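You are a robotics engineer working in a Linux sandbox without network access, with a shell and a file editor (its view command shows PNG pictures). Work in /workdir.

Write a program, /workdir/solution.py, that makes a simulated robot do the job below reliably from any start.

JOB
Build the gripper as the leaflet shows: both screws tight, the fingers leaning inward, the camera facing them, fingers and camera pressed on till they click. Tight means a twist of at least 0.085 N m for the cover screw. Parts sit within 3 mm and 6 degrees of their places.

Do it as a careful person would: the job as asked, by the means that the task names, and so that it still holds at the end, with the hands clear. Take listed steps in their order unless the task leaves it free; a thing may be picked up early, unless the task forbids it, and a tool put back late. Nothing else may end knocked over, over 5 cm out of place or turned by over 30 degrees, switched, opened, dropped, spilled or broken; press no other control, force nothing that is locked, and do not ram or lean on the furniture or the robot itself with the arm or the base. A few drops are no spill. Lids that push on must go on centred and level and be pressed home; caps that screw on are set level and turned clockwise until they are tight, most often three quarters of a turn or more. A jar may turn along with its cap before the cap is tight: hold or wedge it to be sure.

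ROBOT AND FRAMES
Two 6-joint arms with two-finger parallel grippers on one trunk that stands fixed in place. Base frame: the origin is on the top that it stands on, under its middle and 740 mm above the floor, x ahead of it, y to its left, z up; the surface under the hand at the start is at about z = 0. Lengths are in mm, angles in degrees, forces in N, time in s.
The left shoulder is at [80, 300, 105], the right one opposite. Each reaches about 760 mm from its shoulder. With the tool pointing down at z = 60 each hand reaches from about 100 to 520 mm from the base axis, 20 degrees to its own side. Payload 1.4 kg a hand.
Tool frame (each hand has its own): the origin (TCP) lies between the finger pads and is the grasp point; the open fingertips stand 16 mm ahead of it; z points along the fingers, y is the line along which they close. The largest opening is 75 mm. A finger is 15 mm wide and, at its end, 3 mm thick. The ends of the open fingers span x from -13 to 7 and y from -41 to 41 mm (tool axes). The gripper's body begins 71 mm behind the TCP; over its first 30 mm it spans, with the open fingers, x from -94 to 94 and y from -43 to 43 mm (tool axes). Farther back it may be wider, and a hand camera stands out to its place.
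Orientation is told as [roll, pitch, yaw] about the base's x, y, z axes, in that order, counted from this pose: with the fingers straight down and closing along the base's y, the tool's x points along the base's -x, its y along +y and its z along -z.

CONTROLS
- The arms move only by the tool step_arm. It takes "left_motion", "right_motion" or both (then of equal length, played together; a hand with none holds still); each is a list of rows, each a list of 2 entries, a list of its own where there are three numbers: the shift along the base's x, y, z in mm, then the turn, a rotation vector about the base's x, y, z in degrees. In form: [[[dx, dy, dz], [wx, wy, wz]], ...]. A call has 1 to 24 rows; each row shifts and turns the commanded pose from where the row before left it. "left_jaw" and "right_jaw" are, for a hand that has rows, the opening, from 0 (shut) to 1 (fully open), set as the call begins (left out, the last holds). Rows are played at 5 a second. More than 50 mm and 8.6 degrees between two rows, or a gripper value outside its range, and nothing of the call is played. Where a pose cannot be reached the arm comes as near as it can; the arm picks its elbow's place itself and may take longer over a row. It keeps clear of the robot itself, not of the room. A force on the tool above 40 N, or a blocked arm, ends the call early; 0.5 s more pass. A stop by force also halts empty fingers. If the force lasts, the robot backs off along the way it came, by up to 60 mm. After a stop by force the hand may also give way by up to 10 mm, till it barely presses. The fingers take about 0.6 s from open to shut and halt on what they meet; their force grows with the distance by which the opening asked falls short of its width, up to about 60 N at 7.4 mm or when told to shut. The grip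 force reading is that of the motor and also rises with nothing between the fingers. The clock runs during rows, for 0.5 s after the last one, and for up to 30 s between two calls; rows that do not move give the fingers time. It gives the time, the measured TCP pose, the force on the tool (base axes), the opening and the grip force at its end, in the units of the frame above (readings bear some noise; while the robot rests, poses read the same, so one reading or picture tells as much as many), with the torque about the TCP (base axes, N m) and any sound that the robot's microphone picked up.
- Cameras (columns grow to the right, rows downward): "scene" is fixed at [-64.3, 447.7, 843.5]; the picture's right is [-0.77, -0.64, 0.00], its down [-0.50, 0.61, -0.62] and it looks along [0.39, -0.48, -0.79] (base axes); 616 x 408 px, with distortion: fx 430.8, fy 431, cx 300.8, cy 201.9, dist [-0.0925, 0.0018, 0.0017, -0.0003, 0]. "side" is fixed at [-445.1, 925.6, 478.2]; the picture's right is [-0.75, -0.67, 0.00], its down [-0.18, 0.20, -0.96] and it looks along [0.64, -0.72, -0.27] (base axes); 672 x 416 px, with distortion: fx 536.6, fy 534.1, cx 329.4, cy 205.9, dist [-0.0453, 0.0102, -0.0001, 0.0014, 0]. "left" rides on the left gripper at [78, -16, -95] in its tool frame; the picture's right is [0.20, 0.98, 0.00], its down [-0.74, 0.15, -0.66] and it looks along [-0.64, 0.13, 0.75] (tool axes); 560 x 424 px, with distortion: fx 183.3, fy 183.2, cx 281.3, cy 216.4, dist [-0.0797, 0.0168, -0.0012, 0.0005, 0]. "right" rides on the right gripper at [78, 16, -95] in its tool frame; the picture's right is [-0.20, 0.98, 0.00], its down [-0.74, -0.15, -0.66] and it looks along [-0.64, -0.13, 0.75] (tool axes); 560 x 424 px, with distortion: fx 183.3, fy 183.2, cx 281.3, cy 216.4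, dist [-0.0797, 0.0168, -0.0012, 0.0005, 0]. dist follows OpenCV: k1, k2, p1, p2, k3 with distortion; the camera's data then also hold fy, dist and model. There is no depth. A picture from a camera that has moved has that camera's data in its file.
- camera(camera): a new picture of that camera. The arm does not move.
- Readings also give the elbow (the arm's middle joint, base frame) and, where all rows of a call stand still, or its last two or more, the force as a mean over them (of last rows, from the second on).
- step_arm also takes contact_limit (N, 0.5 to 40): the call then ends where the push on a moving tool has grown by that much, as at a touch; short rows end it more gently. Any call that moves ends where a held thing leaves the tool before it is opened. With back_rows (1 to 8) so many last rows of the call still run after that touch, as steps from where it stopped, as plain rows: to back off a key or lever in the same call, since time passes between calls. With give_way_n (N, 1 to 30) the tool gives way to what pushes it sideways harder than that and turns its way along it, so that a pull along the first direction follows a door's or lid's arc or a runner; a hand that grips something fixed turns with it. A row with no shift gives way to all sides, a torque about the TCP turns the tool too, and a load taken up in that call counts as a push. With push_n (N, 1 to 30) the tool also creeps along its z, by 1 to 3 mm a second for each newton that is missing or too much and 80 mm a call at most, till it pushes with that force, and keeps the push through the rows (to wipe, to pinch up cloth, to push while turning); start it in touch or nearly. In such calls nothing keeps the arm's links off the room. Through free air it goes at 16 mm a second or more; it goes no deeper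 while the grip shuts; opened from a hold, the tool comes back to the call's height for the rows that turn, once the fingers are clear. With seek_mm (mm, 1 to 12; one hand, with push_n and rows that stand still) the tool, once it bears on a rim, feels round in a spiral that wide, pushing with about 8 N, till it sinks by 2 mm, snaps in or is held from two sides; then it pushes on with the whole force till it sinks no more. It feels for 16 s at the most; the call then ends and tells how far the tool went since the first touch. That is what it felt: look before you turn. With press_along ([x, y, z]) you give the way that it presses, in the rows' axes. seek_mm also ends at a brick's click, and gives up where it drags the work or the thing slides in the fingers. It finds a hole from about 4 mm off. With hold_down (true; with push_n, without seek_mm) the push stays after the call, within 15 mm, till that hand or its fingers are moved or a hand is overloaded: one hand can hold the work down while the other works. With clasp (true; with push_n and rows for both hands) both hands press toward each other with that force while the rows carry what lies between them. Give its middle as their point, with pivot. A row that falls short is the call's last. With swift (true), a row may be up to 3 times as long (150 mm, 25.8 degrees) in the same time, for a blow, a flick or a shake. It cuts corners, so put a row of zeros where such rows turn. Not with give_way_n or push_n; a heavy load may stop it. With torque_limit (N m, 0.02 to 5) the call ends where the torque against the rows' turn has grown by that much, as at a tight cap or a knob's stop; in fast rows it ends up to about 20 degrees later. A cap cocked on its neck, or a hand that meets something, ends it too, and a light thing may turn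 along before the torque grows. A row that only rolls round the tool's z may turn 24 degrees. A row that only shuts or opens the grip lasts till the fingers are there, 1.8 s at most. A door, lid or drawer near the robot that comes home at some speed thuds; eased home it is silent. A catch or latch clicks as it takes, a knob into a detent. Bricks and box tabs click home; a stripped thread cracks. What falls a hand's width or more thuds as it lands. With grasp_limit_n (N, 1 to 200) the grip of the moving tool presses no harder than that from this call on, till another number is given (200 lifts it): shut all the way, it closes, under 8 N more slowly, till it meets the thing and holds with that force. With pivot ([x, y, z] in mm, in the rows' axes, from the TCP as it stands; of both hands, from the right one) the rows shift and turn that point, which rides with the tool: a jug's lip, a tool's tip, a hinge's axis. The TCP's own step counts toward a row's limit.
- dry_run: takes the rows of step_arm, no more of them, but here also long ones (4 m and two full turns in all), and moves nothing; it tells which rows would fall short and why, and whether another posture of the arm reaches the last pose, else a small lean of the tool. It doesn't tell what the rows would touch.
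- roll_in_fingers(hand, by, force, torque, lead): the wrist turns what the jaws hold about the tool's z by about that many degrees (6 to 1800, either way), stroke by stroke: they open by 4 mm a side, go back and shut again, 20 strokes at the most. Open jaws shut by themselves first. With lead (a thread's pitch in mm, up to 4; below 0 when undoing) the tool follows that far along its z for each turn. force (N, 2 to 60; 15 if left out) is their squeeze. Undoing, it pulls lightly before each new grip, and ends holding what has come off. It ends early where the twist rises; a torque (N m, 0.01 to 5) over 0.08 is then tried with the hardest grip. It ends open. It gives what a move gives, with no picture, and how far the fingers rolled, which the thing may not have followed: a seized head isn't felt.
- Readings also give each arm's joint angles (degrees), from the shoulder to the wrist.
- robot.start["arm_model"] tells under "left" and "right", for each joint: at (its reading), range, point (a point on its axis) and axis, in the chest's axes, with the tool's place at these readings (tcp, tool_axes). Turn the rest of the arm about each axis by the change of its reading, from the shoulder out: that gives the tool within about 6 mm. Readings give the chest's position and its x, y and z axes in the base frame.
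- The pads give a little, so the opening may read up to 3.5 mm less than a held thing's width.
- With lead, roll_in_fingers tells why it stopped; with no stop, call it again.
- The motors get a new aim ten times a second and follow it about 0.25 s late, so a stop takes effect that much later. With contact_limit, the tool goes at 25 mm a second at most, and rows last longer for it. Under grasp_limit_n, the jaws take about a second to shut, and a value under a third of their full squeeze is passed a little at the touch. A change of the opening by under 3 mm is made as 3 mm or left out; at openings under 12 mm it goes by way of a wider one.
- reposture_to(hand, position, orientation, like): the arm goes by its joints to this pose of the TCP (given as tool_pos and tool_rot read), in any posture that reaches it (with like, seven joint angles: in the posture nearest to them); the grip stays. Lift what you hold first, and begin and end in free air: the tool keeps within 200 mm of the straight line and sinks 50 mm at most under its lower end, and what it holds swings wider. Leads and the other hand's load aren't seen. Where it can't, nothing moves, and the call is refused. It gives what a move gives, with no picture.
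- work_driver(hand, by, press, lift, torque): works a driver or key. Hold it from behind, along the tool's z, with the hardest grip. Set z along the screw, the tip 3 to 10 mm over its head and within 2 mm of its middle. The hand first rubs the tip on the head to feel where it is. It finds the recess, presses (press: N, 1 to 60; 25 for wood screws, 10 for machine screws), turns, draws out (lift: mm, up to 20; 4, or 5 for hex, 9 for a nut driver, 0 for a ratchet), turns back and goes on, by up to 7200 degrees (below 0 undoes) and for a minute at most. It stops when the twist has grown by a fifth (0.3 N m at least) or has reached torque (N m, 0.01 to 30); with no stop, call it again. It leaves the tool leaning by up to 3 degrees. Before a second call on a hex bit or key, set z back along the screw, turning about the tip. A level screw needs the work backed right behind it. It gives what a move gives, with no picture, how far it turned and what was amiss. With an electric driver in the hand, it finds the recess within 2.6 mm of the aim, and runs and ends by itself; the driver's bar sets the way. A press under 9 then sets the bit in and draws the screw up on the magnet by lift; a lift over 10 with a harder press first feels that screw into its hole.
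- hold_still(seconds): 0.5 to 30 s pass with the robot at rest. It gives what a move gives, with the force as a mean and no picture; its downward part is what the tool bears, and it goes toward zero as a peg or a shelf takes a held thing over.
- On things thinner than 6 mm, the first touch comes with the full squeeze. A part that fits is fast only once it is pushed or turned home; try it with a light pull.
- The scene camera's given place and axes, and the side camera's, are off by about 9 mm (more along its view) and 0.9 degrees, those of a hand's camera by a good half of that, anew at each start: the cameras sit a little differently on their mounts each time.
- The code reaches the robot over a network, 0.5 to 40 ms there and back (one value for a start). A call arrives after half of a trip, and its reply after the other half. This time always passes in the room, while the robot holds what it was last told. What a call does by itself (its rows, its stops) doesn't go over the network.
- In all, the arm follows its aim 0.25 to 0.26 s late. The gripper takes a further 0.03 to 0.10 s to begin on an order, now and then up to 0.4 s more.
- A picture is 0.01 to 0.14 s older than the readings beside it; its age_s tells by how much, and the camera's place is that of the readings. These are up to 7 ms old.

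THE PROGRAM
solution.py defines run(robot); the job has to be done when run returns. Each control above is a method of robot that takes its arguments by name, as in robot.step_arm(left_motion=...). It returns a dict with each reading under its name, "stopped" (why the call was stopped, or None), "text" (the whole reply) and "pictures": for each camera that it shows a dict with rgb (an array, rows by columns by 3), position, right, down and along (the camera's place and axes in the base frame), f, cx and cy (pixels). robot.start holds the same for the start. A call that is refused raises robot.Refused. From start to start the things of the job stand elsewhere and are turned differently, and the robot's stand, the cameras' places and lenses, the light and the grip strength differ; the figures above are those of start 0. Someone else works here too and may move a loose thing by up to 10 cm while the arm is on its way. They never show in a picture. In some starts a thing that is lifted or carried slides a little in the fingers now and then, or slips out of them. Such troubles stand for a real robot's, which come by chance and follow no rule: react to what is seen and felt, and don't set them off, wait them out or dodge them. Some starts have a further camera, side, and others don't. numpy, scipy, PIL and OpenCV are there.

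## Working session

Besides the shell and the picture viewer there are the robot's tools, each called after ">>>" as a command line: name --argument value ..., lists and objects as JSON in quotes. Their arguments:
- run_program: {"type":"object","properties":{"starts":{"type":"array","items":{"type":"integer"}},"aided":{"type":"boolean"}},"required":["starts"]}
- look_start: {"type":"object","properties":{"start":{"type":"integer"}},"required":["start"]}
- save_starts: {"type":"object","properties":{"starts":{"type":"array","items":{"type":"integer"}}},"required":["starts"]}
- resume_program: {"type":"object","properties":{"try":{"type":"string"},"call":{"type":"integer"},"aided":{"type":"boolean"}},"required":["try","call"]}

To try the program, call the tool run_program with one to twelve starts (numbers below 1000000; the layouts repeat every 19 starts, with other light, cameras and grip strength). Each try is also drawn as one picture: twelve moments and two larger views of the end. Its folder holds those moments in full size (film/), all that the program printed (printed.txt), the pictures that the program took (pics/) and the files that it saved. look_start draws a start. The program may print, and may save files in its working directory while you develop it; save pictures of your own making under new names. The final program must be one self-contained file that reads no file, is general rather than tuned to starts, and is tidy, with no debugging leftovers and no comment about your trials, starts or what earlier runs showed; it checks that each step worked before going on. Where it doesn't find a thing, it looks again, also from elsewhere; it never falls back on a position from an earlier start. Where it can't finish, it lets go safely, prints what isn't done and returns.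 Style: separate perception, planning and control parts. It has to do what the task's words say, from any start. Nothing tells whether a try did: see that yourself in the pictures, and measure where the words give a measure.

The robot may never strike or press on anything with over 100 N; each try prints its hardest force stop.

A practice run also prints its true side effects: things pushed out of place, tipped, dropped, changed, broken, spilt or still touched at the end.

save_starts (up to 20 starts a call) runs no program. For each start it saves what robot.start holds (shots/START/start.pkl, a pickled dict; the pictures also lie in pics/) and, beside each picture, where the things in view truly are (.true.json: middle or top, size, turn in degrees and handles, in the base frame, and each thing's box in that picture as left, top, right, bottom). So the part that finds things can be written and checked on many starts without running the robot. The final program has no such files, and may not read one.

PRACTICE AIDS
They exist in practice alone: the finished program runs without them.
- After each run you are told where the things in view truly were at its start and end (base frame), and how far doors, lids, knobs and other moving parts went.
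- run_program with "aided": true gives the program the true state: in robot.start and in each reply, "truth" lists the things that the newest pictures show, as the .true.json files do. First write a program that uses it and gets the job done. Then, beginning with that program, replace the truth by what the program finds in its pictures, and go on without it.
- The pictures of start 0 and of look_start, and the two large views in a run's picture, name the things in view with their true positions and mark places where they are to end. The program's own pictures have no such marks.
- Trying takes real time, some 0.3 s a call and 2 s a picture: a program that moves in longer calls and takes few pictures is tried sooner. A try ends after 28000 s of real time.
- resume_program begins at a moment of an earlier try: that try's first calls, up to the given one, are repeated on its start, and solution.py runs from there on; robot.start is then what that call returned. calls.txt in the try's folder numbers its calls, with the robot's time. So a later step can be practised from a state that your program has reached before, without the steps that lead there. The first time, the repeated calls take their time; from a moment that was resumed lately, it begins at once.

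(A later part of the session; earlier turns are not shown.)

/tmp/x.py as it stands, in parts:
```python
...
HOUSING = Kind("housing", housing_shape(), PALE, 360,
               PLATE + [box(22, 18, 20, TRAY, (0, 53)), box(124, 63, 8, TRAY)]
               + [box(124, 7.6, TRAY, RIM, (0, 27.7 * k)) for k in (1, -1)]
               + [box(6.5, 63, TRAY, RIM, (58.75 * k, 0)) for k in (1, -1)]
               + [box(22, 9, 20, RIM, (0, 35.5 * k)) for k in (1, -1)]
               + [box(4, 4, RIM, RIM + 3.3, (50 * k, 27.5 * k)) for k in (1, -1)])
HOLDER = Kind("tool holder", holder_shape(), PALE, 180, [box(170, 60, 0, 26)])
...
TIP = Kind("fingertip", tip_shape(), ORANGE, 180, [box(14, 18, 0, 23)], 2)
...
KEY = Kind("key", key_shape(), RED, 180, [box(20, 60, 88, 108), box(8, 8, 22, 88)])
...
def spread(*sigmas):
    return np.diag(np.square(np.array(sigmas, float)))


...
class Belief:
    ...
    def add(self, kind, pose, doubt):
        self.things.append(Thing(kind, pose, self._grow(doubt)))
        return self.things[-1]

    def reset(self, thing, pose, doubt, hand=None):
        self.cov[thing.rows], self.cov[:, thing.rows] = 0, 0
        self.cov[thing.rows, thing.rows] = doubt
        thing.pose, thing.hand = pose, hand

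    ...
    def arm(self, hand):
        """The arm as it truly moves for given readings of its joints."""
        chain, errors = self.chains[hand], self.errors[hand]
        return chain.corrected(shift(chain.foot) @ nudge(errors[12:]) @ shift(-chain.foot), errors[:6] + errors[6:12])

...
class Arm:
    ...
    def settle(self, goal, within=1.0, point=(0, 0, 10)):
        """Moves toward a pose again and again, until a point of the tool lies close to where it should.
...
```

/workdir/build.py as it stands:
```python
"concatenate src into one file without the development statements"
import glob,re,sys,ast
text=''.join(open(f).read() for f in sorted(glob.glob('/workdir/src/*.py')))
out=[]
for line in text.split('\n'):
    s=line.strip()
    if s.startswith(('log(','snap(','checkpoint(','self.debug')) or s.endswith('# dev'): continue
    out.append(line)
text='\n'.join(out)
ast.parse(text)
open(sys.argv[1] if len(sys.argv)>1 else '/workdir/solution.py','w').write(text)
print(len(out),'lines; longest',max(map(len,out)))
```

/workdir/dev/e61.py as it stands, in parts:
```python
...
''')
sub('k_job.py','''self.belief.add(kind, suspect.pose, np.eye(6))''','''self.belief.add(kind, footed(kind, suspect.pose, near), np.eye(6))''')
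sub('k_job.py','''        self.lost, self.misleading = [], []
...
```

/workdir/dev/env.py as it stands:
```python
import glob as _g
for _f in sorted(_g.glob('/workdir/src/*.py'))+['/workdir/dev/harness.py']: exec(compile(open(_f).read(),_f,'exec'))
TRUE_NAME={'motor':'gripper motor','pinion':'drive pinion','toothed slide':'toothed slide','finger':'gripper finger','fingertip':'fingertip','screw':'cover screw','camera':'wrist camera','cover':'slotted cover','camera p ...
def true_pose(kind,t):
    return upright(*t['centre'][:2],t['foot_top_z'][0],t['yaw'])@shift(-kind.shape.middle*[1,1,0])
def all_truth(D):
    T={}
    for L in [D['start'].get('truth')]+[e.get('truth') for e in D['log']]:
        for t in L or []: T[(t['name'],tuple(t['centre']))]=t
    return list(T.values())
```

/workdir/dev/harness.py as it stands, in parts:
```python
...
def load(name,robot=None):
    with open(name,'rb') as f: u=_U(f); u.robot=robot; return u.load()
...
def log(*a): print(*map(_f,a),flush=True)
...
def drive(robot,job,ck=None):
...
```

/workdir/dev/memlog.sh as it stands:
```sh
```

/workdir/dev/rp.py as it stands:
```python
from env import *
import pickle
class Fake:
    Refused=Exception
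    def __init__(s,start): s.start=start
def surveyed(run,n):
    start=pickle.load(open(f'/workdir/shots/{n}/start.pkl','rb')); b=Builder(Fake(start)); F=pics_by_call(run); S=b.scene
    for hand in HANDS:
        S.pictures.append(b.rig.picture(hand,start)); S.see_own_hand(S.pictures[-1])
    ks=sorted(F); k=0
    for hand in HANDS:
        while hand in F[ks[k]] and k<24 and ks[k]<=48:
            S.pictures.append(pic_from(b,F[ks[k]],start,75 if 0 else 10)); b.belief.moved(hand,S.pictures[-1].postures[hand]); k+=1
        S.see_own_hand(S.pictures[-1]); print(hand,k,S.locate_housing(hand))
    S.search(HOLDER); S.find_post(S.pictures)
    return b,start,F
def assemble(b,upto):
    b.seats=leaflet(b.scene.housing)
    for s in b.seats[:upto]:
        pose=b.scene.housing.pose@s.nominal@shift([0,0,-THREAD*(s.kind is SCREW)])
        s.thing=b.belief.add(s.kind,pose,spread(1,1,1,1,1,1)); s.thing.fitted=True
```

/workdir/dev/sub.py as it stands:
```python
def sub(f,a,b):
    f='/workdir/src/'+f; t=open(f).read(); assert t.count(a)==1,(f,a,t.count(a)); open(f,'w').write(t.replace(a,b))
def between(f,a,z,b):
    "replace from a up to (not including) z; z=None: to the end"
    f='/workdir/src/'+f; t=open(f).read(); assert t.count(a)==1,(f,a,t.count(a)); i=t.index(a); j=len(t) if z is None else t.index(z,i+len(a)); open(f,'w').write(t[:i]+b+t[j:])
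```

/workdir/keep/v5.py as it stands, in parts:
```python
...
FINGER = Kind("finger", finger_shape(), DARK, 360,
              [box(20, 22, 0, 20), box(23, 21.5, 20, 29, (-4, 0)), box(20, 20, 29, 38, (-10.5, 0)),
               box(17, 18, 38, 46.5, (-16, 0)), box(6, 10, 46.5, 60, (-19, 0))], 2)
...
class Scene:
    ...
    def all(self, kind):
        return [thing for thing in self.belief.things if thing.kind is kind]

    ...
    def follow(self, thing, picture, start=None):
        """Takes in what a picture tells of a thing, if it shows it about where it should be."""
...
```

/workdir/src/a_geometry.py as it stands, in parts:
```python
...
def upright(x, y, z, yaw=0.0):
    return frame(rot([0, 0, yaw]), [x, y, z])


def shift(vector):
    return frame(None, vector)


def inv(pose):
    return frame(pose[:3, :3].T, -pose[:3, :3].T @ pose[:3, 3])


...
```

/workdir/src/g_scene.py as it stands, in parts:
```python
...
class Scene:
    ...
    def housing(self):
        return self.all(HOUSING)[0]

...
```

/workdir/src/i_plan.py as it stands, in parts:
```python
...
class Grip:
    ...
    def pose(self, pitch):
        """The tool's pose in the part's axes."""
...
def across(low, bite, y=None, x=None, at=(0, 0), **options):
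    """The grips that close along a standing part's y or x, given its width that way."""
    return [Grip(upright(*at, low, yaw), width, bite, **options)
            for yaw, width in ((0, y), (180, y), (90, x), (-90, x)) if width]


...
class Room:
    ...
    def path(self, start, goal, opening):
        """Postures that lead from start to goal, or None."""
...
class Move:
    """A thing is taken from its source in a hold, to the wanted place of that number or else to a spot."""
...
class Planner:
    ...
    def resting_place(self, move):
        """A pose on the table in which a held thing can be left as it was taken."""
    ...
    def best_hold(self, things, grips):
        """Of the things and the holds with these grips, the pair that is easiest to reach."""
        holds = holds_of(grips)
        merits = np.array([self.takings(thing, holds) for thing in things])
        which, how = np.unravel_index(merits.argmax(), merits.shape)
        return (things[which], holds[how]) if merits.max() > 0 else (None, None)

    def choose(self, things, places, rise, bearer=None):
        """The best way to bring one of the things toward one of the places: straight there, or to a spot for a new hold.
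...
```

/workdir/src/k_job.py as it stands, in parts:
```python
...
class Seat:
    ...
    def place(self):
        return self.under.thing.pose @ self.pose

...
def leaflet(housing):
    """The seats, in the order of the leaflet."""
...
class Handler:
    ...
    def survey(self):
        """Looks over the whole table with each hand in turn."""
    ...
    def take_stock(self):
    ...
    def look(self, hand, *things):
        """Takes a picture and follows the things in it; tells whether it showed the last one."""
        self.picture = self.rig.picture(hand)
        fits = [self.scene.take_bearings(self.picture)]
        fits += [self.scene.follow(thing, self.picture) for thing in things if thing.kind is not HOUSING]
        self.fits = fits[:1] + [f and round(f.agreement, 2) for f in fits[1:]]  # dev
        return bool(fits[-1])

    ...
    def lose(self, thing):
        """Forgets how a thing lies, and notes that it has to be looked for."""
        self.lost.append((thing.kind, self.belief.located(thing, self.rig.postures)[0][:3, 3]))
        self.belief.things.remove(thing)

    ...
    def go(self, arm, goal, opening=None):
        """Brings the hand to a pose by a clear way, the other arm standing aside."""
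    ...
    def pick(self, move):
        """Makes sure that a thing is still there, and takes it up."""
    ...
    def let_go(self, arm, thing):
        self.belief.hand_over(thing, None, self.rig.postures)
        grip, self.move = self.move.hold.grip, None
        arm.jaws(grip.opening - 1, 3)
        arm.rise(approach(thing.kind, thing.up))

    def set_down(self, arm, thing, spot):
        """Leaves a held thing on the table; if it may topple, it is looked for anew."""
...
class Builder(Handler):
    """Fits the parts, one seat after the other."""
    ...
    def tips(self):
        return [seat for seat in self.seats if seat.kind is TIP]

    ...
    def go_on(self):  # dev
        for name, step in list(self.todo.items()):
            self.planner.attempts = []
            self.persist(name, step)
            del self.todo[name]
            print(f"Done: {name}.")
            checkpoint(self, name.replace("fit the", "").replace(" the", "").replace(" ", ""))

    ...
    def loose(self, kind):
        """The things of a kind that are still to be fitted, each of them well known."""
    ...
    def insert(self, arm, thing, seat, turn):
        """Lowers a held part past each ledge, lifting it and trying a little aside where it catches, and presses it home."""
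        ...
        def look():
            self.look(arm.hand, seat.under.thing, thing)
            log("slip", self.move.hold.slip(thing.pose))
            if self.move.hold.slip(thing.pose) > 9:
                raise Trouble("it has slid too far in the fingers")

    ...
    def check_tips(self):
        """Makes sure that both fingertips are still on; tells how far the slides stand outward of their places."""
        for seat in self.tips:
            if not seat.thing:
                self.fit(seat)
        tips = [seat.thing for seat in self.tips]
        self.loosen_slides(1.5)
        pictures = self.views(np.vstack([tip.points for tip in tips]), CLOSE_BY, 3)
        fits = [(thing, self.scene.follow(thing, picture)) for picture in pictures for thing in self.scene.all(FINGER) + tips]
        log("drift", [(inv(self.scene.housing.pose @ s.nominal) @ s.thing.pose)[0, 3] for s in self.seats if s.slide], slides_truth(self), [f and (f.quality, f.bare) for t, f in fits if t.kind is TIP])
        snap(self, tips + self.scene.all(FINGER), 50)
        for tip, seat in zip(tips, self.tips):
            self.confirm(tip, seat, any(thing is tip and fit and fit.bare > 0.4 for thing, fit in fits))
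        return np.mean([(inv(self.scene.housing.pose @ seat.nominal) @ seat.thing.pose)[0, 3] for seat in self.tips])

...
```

```bash
cd /workdir; grep -H "== firstfingertip" runs/04[34]*/log.txt; cat > solution.py <<'E'
import sys; sys.path.insert(0,'/workdir/dev')
from env import *
def job(b):
    b.scene.pictures=b.scene.pictures[:1]
    seat=b.tips[1]
    for _ in range(3):
        places=seat.place@shift([-17,0,-4])@TIP.likenesses
        move=b.planner.choose(b.loose(TIP),places,24); arm=b.arms[move.hold.hand]; b.pick(move)
        if move.spot is None: break
        b.set_down(arm,move.thing,move.spot)
    t=move.thing
    b.go(arm,shift([0,0,24])@places[move.place]@inv(t.pose)); b.look(arm.hand,t)
    for h in (12,0): arm.settle(shift([0,0,h])@places[move.place]@inv(t.pose),0.8)
    b.let_go(arm,t); b.lose(t); print('* dropped')
    steps=list(b.steps()); k=[n for n,_ in steps].index('fit the second fingertip')
    b.todo=dict(steps[k:-1]); b.go_on()
    seat=b.tips[0]; t=seat.thing
    _,hold=b.planner.best_hold([t],across(9,12,y=18)); move=Move(1,t,t.pose,hold); b.pick(move)
    b.set_down(b.arms[hold.hand],t,b.planner.resting_place(move)); print('* removed')
    b.belief.reset(t,seat.place,spread(.5,.5,.5,.5,.5,.5)); t.fitted=True
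    b.todo=dict(steps[-1:]); b.go_on()
def run(robot):
    drive(robot,job,'/workdir/runs/044_start1/ck_firstfingertip.pkl')
E
```

```text
runs/043_start13/log.txt:== firstfingertip: call 590, t=1086.6 real 1828 cpu 68 wait {'step_arm': 1605.7, 'camera': 135.8}
runs/043_start14/log.txt:== firstfingertip: call 600, t=1051.3 real 1846 cpu 55 wait {'step_arm': 1638.7, 'camera': 132.9}
runs/043_start7/log.txt:== firstfingertip: call 675, t=1149.0 real 1777 cpu 65 wait {'step_arm': 1532.8, 'camera': 160.9}
runs/043_start8/log.txt:== firstfingertip: call 716, t=1208.2 real 1833 cpu 63 wait {'step_arm': 1577.6, 'camera': 175.7}
runs/044_start1/log.txt:== firstfingertip: call 634, t=1053.6 real 1386 cpu 53 wait {'step_arm': 1199.7, 'camera': 110.5}
runs/044_start16/log.txt:== firstfingertip: call 602, t=1092.4 real 1488 cpu 70 wait {'step_arm': 1280.3, 'camera': 115.5}
runs/044_start2/log.txt:== firstfingertip: call 834, t=1556.7 real 1904 cpu 106 wait {'step_arm': 1596.0, 'camera': 179.7}
runs/044_start9/log.txt:== firstfingertip: call 614, t=1087.1 real 1513 cpu 57 wait {'step_arm': 1306.7, 'camera': 125.3}
```

```bash
cd /workdir; cat > solution.py <<'E'
import sys; sys.path.insert(0,'/workdir/dev')
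from env import *
import traceback
def drop(b):
    seat=b.tips[1]
    for _ in range(3):
        places=seat.place@shift([-17,0,-4])@TIP.likenesses
        move=b.planner.choose(b.loose(TIP),places,24); arm=b.arms[move.hold.hand]; b.pick(move)
        if move.spot is None: break
        b.set_down(arm,move.thing,move.spot)
    t=move.thing
    b.go(arm,shift([0,0,24])@places[move.place]@inv(t.pose)); b.look(arm.hand,t)
    for h in (12,0): arm.settle(shift([0,0,h])@places[move.place]@inv(t.pose),0.8)
    b.let_go(arm,t); b.lose(t); print('* dropped')
def remove(b):
    seat=b.tips[0]; t=seat.thing
    _,hold=b.planner.best_hold([t],across(9,12,y=18)); move=Move(1,t,t.pose,hold); b.pick(move)
    b.set_down(b.arms[hold.hand],t,b.planner.resting_place(move)); print('* removed')
    b.belief.reset(t,seat.place,spread(.5,.5,.5,.5,.5,.5)); t.fitted=True
def safely(f,b):
    try: f(b)
    except Exception as e: print('* test step failed',repr(e)); print(traceback.format_exc())
def job(b):
    b.survey(); b.take_stock(); b.seats=leaflet(b.scene.housing)
    steps=list(b.steps()); k=[n for n,_ in steps].index('fit the second fingertip')
    b.todo=dict(steps[:k]); b.go_on()
    if b.scene.housing.pose[1,3]<100: safely(drop,b)
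    b.todo=dict(steps[k:-1]); b.go_on()
    safely(remove,b)
    b.todo=dict(steps[-1:]); b.go_on()
def run(robot):
    drive(robot,job)
E
cd dev; cat > t84.py <<'E'
from rp import *
b=load('/tmp/b226.pkl'); assemble(b,10); S=b.scene; P=b.planner; print([n for n,_ in b.steps()])
t=b.belief.add(TIP,upright(300,0,0,10),spread(1,1,1,1,1,1)); seat=b.tips[1]
m=P.choose([t],seat.place@shift([-17,0,-4])@TIP.likenesses,24); log(m.merit,m.place,m.spot is None)
b.belief.things[:]=[x for x in b.belief.things if x.kind in (HOUSING,HOLDER,KEY)]; assemble(b,13)
t=b.tips[0].thing; _,hold=P.best_hold([t],across(9,12,y=18)); log(hold.hand,P.resting_place(Move(1,t,t.pose,hold))[:3,3])
E
python t84.py; python ../build.py /tmp/v6.py; python lint.py /tmp/v6.py; grep -h "gripper motor" ../runs/044_start*/log.txt | head -2; cd ..; (nohup bash dev/memlog.sh > /tmp/mem.log 2>&1 &) ; sleep 1; cat /tmp/mem.log
```

```text
['fit the motor', 'fit the pinion', 'fit the first slide', 'fit the second slide', 'fit the cover', 'fit the first screw', 'tighten the first screw', 'fit the second screw', 'tighten the second screw', 'fit the first finger', 'fit the second finger', 'fit the first fingertip', 'fit the second fingertip', 'check the fingertips', 'fit the camera post', 'fit the camera', 'centre the slides']
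0.30 1 True
left [270.00 -0.00 0.00]
2872 lines; longest 126
unused def run 2863
06:38:04 oom_kill 2 avail 3545 rss 17 
```

>>> run_program --starts '[226,0,2,3]' --aided true

```text
start 226: the program ran to its end; ended at 1890 s after 1062 calls; force stops 0; side effects: none; picture: runs/059_start226/film.png
truly, at the start (base frame, mm): gripper motor middle [282.0, 116.0, 19.0], turned -153.0 degrees; drive pinion middle [510.0, 212.0, 5.0], turned 65.0 degrees; toothed slide middle [228.0, 293.0, 14.0], turned -32.0 degrees; toothed slide middle [306.0, 494.0, 14.0], turned -145.0 degrees; slotted cover middle [453.0, 333.0, 8.0], turned 63.0 degrees; fingertip middle [464.0, 182.0, 12.0], turned 83.0 degrees; fingertip middle [551.0, -177.0, 12.0], turned -112.0 degrees; camera post middle [460.0, -120.0, 47.0], turned -102.0 degrees; cover screw middle [349.0, -76.0, 9.0], turned -120.0 degrees; gripper finger middle [221.0, 69.0, 30.0], turned -80.0 degrees; gripper finger middle [379.0, -144.0, 30.0], turned -4.0 degrees; wrist camera middle [321.0, 22.0, 17.0], turned 127.0 degrees; t-handle hex key middle [451.0, -166.0, 57.0], turned -102.0 degrees; tool holder middle [463.0, -105.0, 13.0], turned -102.0 degrees; filament spool middle [665.0, -350.0, 31.0], turned -71.0 degrees; parts bin middle [655.0, 470.0, 63.0], turned -90.0 degrees
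truly, at the end (base frame, mm): gripper motor middle [380.0, 120.0, 43.0], turned -90.0 degrees; drive pinion middle [380.0, 121.0, 57.0], turned 0.0 degrees; toothed slide middle [372.0, 108.0, 66.0], turned -90.0 degrees; toothed slide middle [388.0, 134.0, 66.0], turned 89.0 degrees; slotted cover middle [380.0, 120.0, 71.0], turned -90.0 degrees; fingertip middle [380.0, 138.0, 125.0], turned 89.0 degrees; fingertip middle [380.0, 104.0, 125.0], turned 90.0 degrees; camera post middle [433.0, 120.0, 75.0], turned -90.0 degrees; cover screw middle [348.0, 120.0, 64.0], turned -101.0 degrees; cover screw middle [412.0, 120.0, 64.0], turned 97.0 degrees; gripper finger middle [380.0, 92.0, 98.0], turned -90.0 degrees; gripper finger middle [380.0, 150.0, 98.0], turned 89.0 degrees; wrist camera middle [429.0, 120.0, 124.0], turned -90.0 degrees; t-handle hex key middle [451.0, -166.0, 57.0], turned -102.0 degrees; tool holder middle [463.0, -105.0, 13.0], turned -102.0 degrees; filament spool middle [665.0, -350.0, 31.0], turned -71.0 degrees
Trying to fit the second finger: the left arm fell short: stopped in row 5 (left hand): the held thing left the tool; the commanded pose is now the me
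The finger has slipped out of the fingers.
drift (1.52,1.48,1.12,1.58,1.50,1.89) ((1.50,1.50,1.50),(5.00)) ((1.31,0.99),(1.26,1.00),(1.24,0.95),(1.18,0.99),(1.22,0.99),(1.33,0.93))
* removed
drift (1.22,1.78,0.80,1.82,0.92,2.03) ((1.50,1.50,53.50),(5.00)) (None,(1.33,1.00),None,(1.30,0.94),None,(1.40,1.00))
Trying to centre the slides: the first fingertip does not sit right.
drift (0.38,1.69,-0.02,1.78,-0.05,1.98) ((1.00,1.00,1.00),(4.00)) ((1.18,1.00),(1.37,1.00),(1.22,1.00),(1.27,0.94),(1.30,1.00),(1.39,1.00))
drift (-0.70,0.96,-1.10,1.05,-1.04,1.25) ((0.00,0.00,0.00),(0.00)) ((1.17,1.00),(1.32,1.00),(1.32,1.00),(1.21,0.94),(1.30,1.00),(1.41,0.95))
* FINISHED
["== centreslides: call 1060, t=1883.0 real 2734 cpu 117 wait {'step_arm': 2377.1, 'camera': 224.4}"]

start 0: the program ran to its end; ended at 1832 s after 971 calls; force stops 0; side effects: none; picture: runs/059_start0/film.png
truly, at the start (base frame, mm): gripper motor middle [380.0, 358.0, 19.0], turned -7.0 degrees; drive pinion middle [140.0, 89.0, 5.0], turned -9.0 degrees; toothed slide middle [242.0, 30.0, 14.0], turned -165.0 degrees; toothed slide middle [410.0, 124.0, 14.0], turned -12.0 degrees; slotted cover middle [281.0, 237.0, 8.0], turned 162.0 degrees; fingertip middle [450.0, 7.0, 12.0], turned -83.0 degrees; fingertip middle [496.0, -232.0, 12.0], turned 116.0 degrees; camera post middle [389.0, -215.0, 47.0], turned -98.0 degrees; cover screw middle [368.0, -25.0, 17.0], turned -172.0 degrees; cover screw middle [327.0, -348.0, 9.0], turned 89.0 degrees; gripper finger middle [407.0, 221.0, 30.0], turned 158.0 degrees; gripper finger middle [252.0, -217.0, 30.0], turned 128.0 degrees; wrist camera middle [122.0, -187.0, 17.0], turned -36.0 degrees; t-handle hex key middle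 [382.0, -260.0, 57.0], turned -98.0 degrees; tool holder middle [391.0, -200.0, 13.0], turned -98.0 degrees; parts bin middle [605.0, 370.0, 63.0], turned -90.0 degrees
truly, at the end (base frame, mm): gripper motor middle [330.0, 20.0, 43.0], turned 91.0 degrees; drive pinion middle [330.0, 20.0, 57.0], turned 1.0 degrees; toothed slide middle [322.0, 6.0, 66.0], turned -90.0 degrees; toothed slide middle [338.0, 32.0, 66.0], turned 91.0 degrees; slotted cover middle [330.0, 20.0, 71.0], turned -90.0 degrees; fingertip middle [330.0, 36.0, 125.0], turned 91.0 degrees; fingertip middle [330.0, 2.0, 125.0], turned 89.0 degrees; camera post middle [383.0, 20.0, 75.0], turned -90.0 degrees; cover screw middle [298.0, 20.0, 64.0], turned 90.0 degrees; cover screw middle [362.0, 20.0, 64.0], turned 73.0 degrees; gripper finger middle [330.0, 48.0, 98.0], turned 91.0 degrees; gripper finger middle [330.0, -10.0, 98.0], turned -91.0 degrees; wrist camera middle [379.0, 20.0, 124.0], turned -90.0 degrees; t-handle hex key middle [382.0, -260.0, 57.0], turned -98.0 degrees; tool holder middle [391.0, -200.0, 13.0], turned -98.0 degrees; parts bin middle [605.0, 370.0, 63.0], turned -90.0 degrees
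* dropped
drift (1.08,1.06,1.15,1.21,1.32,1.46) ((1.00,1.00,1.00),(6.00)) ((1.37,1.00),(1.26,1.00),(1.31,1.00),(1.27,1.00),(1.40,1.00),(1.27,1.00))
* removed
drift (0.55,0.94,0.63,1.10,0.79,1.35) ((1.00,1.00,2.50),(6.00)) (None,(1.38,1.00),None,(1.25,0.95),None,(1.30,1.00))
Trying to centre the slides: the first fingertip has fallen off its seat.
drift (0.98,1.06,1.02,1.22,0.95,1.43) ((1.00,1.00,1.00),(6.00)) ((1.27,1.00),(1.32,1.00),(1.39,1.00),(1.21,0.96),(1.29,1.00),(1.29,1.00))
drift (0.88,-0.05,0.94,0.12,0.83,0.29) ((0.50,0.50,0.50),(4.00)) ((1.26,1.00),(1.33,1.00),(1.34,1.00),(1.28,0.95),(1.36,1.00),(1.31,1.00))
drift (0.63,-1.10,0.69,-0.92,0.59,-0.75) ((0.00,0.00,0.00),(1.00)) ((1.35,1.00),(1.33,1.00),(1.35,1.00),(1.30,0.96),(1.39,0.98),(1.27,1.00))
* FINISHED
["== centreslides: call 970, t=1826.3 real 2641 cpu 115 wait {'step_arm': 2292.4, 'camera': 218.5}"]

start 2: the program ran to its end; ended at 7753 s after 3433 calls; force stops 0; side effects: grip finger0 is still touched; picture: runs/059_start2/film.png
truly, at the start (base frame, mm): gripper motor middle [220.0, 38.0, 19.0], turned 108.0 degrees; drive pinion middle [168.0, 183.0, 5.0], turned 70.0 degrees; toothed slide middle [212.0, -194.0, 14.0], turned -164.0 degrees; toothed slide middle [376.0, 89.0, 14.0], turned 102.0 degrees; slotted cover middle [343.0, 227.0, 8.0], turned -91.0 degrees; fingertip middle [221.0, -131.0, 12.0], turned 75.0 degrees; fingertip middle [203.0, -40.0, 12.0], turned -174.0 degrees; camera post middle [451.0, -300.0, 47.0], turned -101.0 degrees; cover screw middle [266.0, 5.0, 9.0], turned 128.0 degrees; cover screw middle [393.0, -35.0, 17.0], turned -143.0 degrees; gripper finger middle [254.0, -375.0, 30.0], turned 6.0 degrees; gripper finger middle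 [358.0, -214.0, 30.0], turned 37.0 degrees; wrist camera middle [483.0, -80.0, 17.0], turned -74.0 degrees; t-handle hex key middle [442.0, -346.0, 57.0], turned -101.0 degrees; tool holder middle [454.0, -285.0, 13.0], turned -101.0 degrees; parts bin middle [605.0, 270.0, 63.0], turned -90.0 degrees
truly, at the end (base frame, mm): gripper motor middle [330.0, -80.0, 43.0], turned 90.0 degrees; drive pinion middle [330.0, -80.0, 57.0], turned -3.0 degrees; toothed slide middle [322.0, -93.0, 66.0], turned -90.0 degrees; toothed slide middle [338.0, -69.0, 66.0], turned 91.0 degrees; slotted cover middle [330.0, -80.0, 71.0], turned 90.0 degrees; fingertip middle [330.0, -65.0, 125.0], turned 91.0 degrees; fingertip middle [289.0, 362.0, 168.0], turned 24.0 degrees; camera post middle [451.0, -300.0, 47.0], turned -101.0 degrees; cover screw middle [298.0, -80.0, 64.0], turned -10.0 degrees; cover screw middle [362.0, -80.0, 64.0], turned 92.0 degrees; gripper finger middle [261.0, 354.0, 176.0], turned -156.0 degrees; gripper finger middle [330.0, -53.0, 98.0], turned 91.0 degrees; wrist camera middle [483.0, -80.0, 17.0], turned -74.0 degrees; t-handle hex key middle [442.0, -346.0, 57.0], turned -101.0 degrees; tool holder middle [454.0, -285.0, 13.0], turned -101.0 degrees; parts bin middle [605.0, 430.0, 63.0], turned -88.0 degrees
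* dropped
Trying to fit the second fingertip: it is stuck fast.
Trying to fit the second fingertip: no hand can take it there.
Trying to fit the second fingertip: no hand can take it there.
Trying to fit the second fingertip: no hand can take it there.
Trying to fit the second fingertip: no hand can take it there.
drift (0.68,-0.37,1.13,-0.54,0.67,-0.63) ((-1.00,27.50,22.00),(-3.00)) (None,(1.38,1.00),None,(1.35,1.00),None,(1.28,1.00))
Trying to check the fingertips: the first fingertip has fallen off its seat.
Trying to check the fingertips: it was not between the fingers.
Trying to check the fingertips: the left arm fell short: left hand out of reach, approached as far as the arm can.
Trying to check the fingertips: it is not where it was.
Trying to check the fingertips: no hold leads to the seat.
Trying to check the fingertips: no hold leads to the seat.
Trying to check the fingertips: no hold leads to the seat.
Trying to check the fingertips: it has slid too far in the fingers.
* Hopeless('the fingertip is nowhere to be seen')
["== end: call 3432, t=7750.1 real 9999 cpu 749 wait {'step_arm': 8186.3, 'camera': 1057.2}"]

start 3: the program ran to its end; ended at 1628 s after 965 calls; force stops 0; side effects: none; picture: runs/059_start3/film.png
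truly, at the start (base frame, mm): gripper motor middle [249.0, 414.0, 19.0], turned -113.0 degrees; drive pinion middle [290.0, 217.0, 5.0], turned 26.0 degrees; toothed slide middle [233.0, 87.0, 14.0], turned 12.0 degrees; toothed slide middle [367.0, 253.0, 14.0], turned 103.0 degrees; slotted cover middle [465.0, 215.0, 8.0], turned -92.0 degrees; fingertip middle [308.0, 48.0, 12.0], turned 179.0 degrees; fingertip middle [379.0, -150.0, 12.0], turned -171.0 degrees; camera post middle [481.0, -234.0, 47.0], turned -93.0 degrees; cover screw middle [508.0, 259.0, 9.0], turned 104.0 degrees; cover screw middle [350.0, -296.0, 9.0], turned 83.0 degrees; gripper finger middle [212.0, 166.0, 30.0], turned 117.0 degrees; gripper finger middle [335.0, -81.0, 30.0], turned 128.0 degrees; wrist camera middle [508.0, -14.0, 17.0], turned 66.0 degrees; t-handle hex key middle [478.0, -281.0, 57.0], turned -93.0 degrees; tool holder middle [481.0, -219.0, 13.0], turned -93.0 degrees; parts bin middle [655.0, 420.0, 63.0], turned -90.0 degrees
truly, at the end (base frame, mm): gripper motor middle [380.0, 70.0, 43.0], turned -90.0 degrees; drive pinion middle [380.0, 70.0, 57.0], turned -92.0 degrees; toothed slide middle [373.0, 58.0, 66.0], turned -90.0 degrees; toothed slide middle [388.0, 82.0, 66.0], turned 90.0 degrees; slotted cover middle [380.0, 70.0, 71.0], turned 90.0 degrees; fingertip middle [380.0, 86.0, 125.0], turned -90.0 degrees; fingertip middle [381.0, 54.0, 125.0], turned 89.0 degrees; camera post middle [433.0, 70.0, 75.0], turned -91.0 degrees; cover screw middle [412.0, 70.0, 64.0], turned -37.0 degrees; cover screw middle [348.0, 70.0, 64.0], turned -60.0 degrees; gripper finger middle [380.0, 98.0, 98.0], turned 90.0 degrees; gripper finger middle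 [380.0, 42.0, 98.0], turned -91.0 degrees; wrist camera middle [429.0, 70.0, 124.0], turned -91.0 degrees; t-handle hex key middle [477.0, -281.0, 57.0], turned -94.0 degrees; tool holder middle [481.0, -219.0, 13.0], turned -94.0 degrees; filament spool middle [665.0, -400.0, 31.0], turned -71.0 degrees
* dropped
Trying to fit the second fingertip: no hand can take it there.
drift (0.74,1.14,0.38,1.18,0.88,1.12) ((1.00,1.00,1.00),(3.00)) ((1.32,1.00),(1.36,1.00),(1.27,1.00),(1.33,1.00),(1.29,0.94),(1.32,0.95))
* test step failed Trouble('it was not between the fingers')
drift (-0.75,0.84,-1.24,0.70,0.91,0.65) ((0.00,0.00,0.00),(0.00)) ((1.33,1.00),(1.39,1.00),(1.03,1.00),(1.22,1.00),(1.22,0.84),(1.32,0.95))
drift (-0.68,0.60,-1.14,0.49,0.93,0.45) ((-0.50,-0.50,-0.50),(0.00)) (None,(1.33,1.00),(0.99,1.00),(1.23,1.00),(1.04,0.99),(1.29,0.95))
drift (-0.73,-0.51,-1.17,-0.60,0.93,-0.62) ((-1.00,-1.00,-1.00),(-2.00)) (None,(1.38,1.00),(0.98,1.00),(1.18,0.95),(1.02,0.93),(1.31,0.95))
* FINISHED
["== centreslides: call 964, t=1623.7 real 2371 cpu 93 wait {'step_arm': 2060.0, 'camera': 196.5}"]
```

```bash
cd /workdir; pkill -f memlog.sh; cd dev; python - <<'E'
from sub import *
sub('k_job.py','''        fits = [(thing, self.scene.follow(thing, picture)) for picture in pictures for thing in self.scene.all(FINGER) + tips]
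''','''        things = self.scene.all(FINGER) + tips
        fits = [(thing, self.scene.follow(thing, picture)) for picture in pictures for thing in things]
''')
E
cd ..; python build.py; python dev/lint.py solution.py; awk 'length>125' solution.py; grep -n "log(\|snap(\|checkpoint\|truth\|# dev\|debug\|open(" solution.py; cp solution.py keep/v6.py; diff keep/v5.py solution.py | grep '^>' | cut -c1-130 | tail -75
cat > /tmp/smoke.py <<'E'
import pickle, numpy as np
exec(open('/workdir/solution.py').read())
class R:
    class Refused(Exception): pass
    start=pickle.load(open('/workdir/shots/226/start.pkl','rb'))
    def step_arm(s,**k): raise s.Refused('offline')
b=pickle.load(open('/tmp/b226.pkl','rb')) if 0 else Builder(R())
h=b.belief.add(HOUSING,upright(380,120,0,-90),spread(1,1,1,1,1,1)); b.seats=leaflet(h)
for s in b.seats[:10]:
    s.thing=b.belief.add(s.kind,h.pose@s.nominal,spread(1,1,1,1,1,1)); s.thing.fitted=True
t=b.belief.add(TIP,upright(300,-50,0,10),spread(1,1,1,1,1,1)); s=b.tips[1]
b.planner.spots=lambda thing: []
m=b.planner.choose([t],s.place@TIP.likenesses,24,s.under.thing); print(m.merit,m.hold.hand,len(list(b.steps())))
run(R())
E
timeout 40 python /tmp/smoke.py
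```

```text
2873 lines; longest 125
unused def run 2864
685:        logs = np.log(smooth + 10)
>         target = apply(places[0], [0, 0, 6])
>         ways = unit(np.array([apply(place, eyes + 15 * EZ) for place in places]) - target)
>         rays = target + ways[:, :, None] * np.arange(12, 70, 5)[:, None]
>         gap = self.scene.boxes(bearer).gap(np.pad(rays, ((0, 0),) * 3 + ((0, 1),))).min(2)
>         return 0.25 + 0.75 * ramp(gap, 0, 5)
> 
>     def choose(self, things, places, rise, bearer=None):
>         """The best way to bring one of the things toward one of the places: straight there, or to a spot for a new hold.
> 
>         A bearer is a thing under those places that can shift, and so should be kept in sight.
>         """
>                 leave *= self.outlooks(holds, places, bearer) if bearer else 1
>     def sweep(self, thing):
>         """Where the shut jaws start and how they move to push a thing most into the open, if they can do so at all."""
>         best, body, others = (0, None, None), part_balls(thing.kind, shift(4 * EZ) @ thing.pose), self.scene.boxes(thing)
>         for way in ring(unit(disc(2, sides=24)), 0):
>             shifts = np.array([shift(distance * way) for distance in (0, 11, 22)])
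>             gaps = np.minimum(*(obstacles.gap(carried(shifts, body)).min(1) for obstacles in (others, self.clutter)))
>             if gaps.min() > min(gaps[0], 0) - 1:
>                 holds = holds_of(nudges(thing, way))
>                 merits = self.likings(holds) * self.merits(thing, holds, shifts @ thing.pose, 30).min(0)
>                 merits *= 1 + ramp(gaps[-1], 0, 15) - 0.5 * way @ unit(thing.middle - [260, 0, 0])
>                 if merits.max() > best[0]:
>                     best = merits.max(), holds[merits.argmax()], 22 * way
>         return best[1:]
> 
>     def sweep(self, thing):
>         """Pushes a thing that no hand can take a little way aside, if there is room for that."""
>         hold, stroke = self.planner.sweep(thing)
>         if hold:
>             arm, thing.clear = self.arms[hold.hand], False
>             self.go(arm, shift([0, 0, 30]) @ thing.pose @ hold.pose, 0)
>             for height in 12, 0:
>                 self.look(hold.hand, thing)
>                 arm.settle(shift([0, 0, height]) @ thing.pose @ hold.pose, 1.2)
>             arm.slide([shift(share * stroke) @ arm.pose for share in np.linspace(0.1, 1, 10)])
>             arm.rise(30)
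> 
>     @property
>     def tips(self):
>         return [seat for seat in self.seats if seat.kind is TIP]
> 
>             if seat is self.tips[-1]:
>                 yield "check the fingertips", self.check_tips
>             bearer = seat.under.thing if seat.under.slide else None
>             move = self.planner.choose(things, places, seat.ledges[0] - seat.drop + 12, bearer)
>                     if not (thing.kind is POST and thing.standing):
>                         self.sweep(thing)
>         self.confirm(thing, seat, self.look(arm.hand, thing))
> 
>     def confirm(self, thing, seat, seen):
>         """Makes sure that a part sits in its seat, with more looks if it has not just been seen; else frees the seat."""
>         seen = seen or self.inspect(thing) or self.examine(thing)
>             seat.thing = None
>             raise Trouble(f"the {seat.name} has fallen off its seat")
>             seat.thing, thing.fitted, thing.clear = None, False, False
>             raise Trouble(f"the {seat.name} does not sit right")
>     def check_tips(self):
>         """Makes sure that both fingertips are still on; tells how far the slides stand outward of their places."""
>         for seat in self.tips:
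>             if not seat.thing:
>                 self.fit(seat)
>         tips = [seat.thing for seat in self.tips]
>         pictures = self.views(np.vstack([tip.points for tip in tips]), CLOSE_BY, 3)
>         things = self.scene.all(FINGER) + tips
>         fits = [(thing, self.scene.follow(thing, picture)) for picture in pictures for thing in things]
>         for tip, seat in zip(tips, self.tips):
>             self.confirm(tip, seat, any(thing is tip and fit and fit.bare > 0.4 for thing, fit in fits))
>         return np.mean([(inv(self.scene.housing.pose @ seat.nominal) @ seat.thing.pose)[0, 3] for seat in self.tips])
>         play, drift = 0.7, self.check_tips()
>                 break
>             before, drift = drift, self.check_tips()
>             play = max(play + 0.6 * np.sign(before * drift), 0.3)
>         if abs(drift) > 2.5:
>             raise Trouble("they stand too far from their places")
0.9 left 17
Not finished, as the left arm refused a move: offline. Still to do: find the parts and fit them.
the left arm refused a move: offline
the right arm refused a move: offline
```

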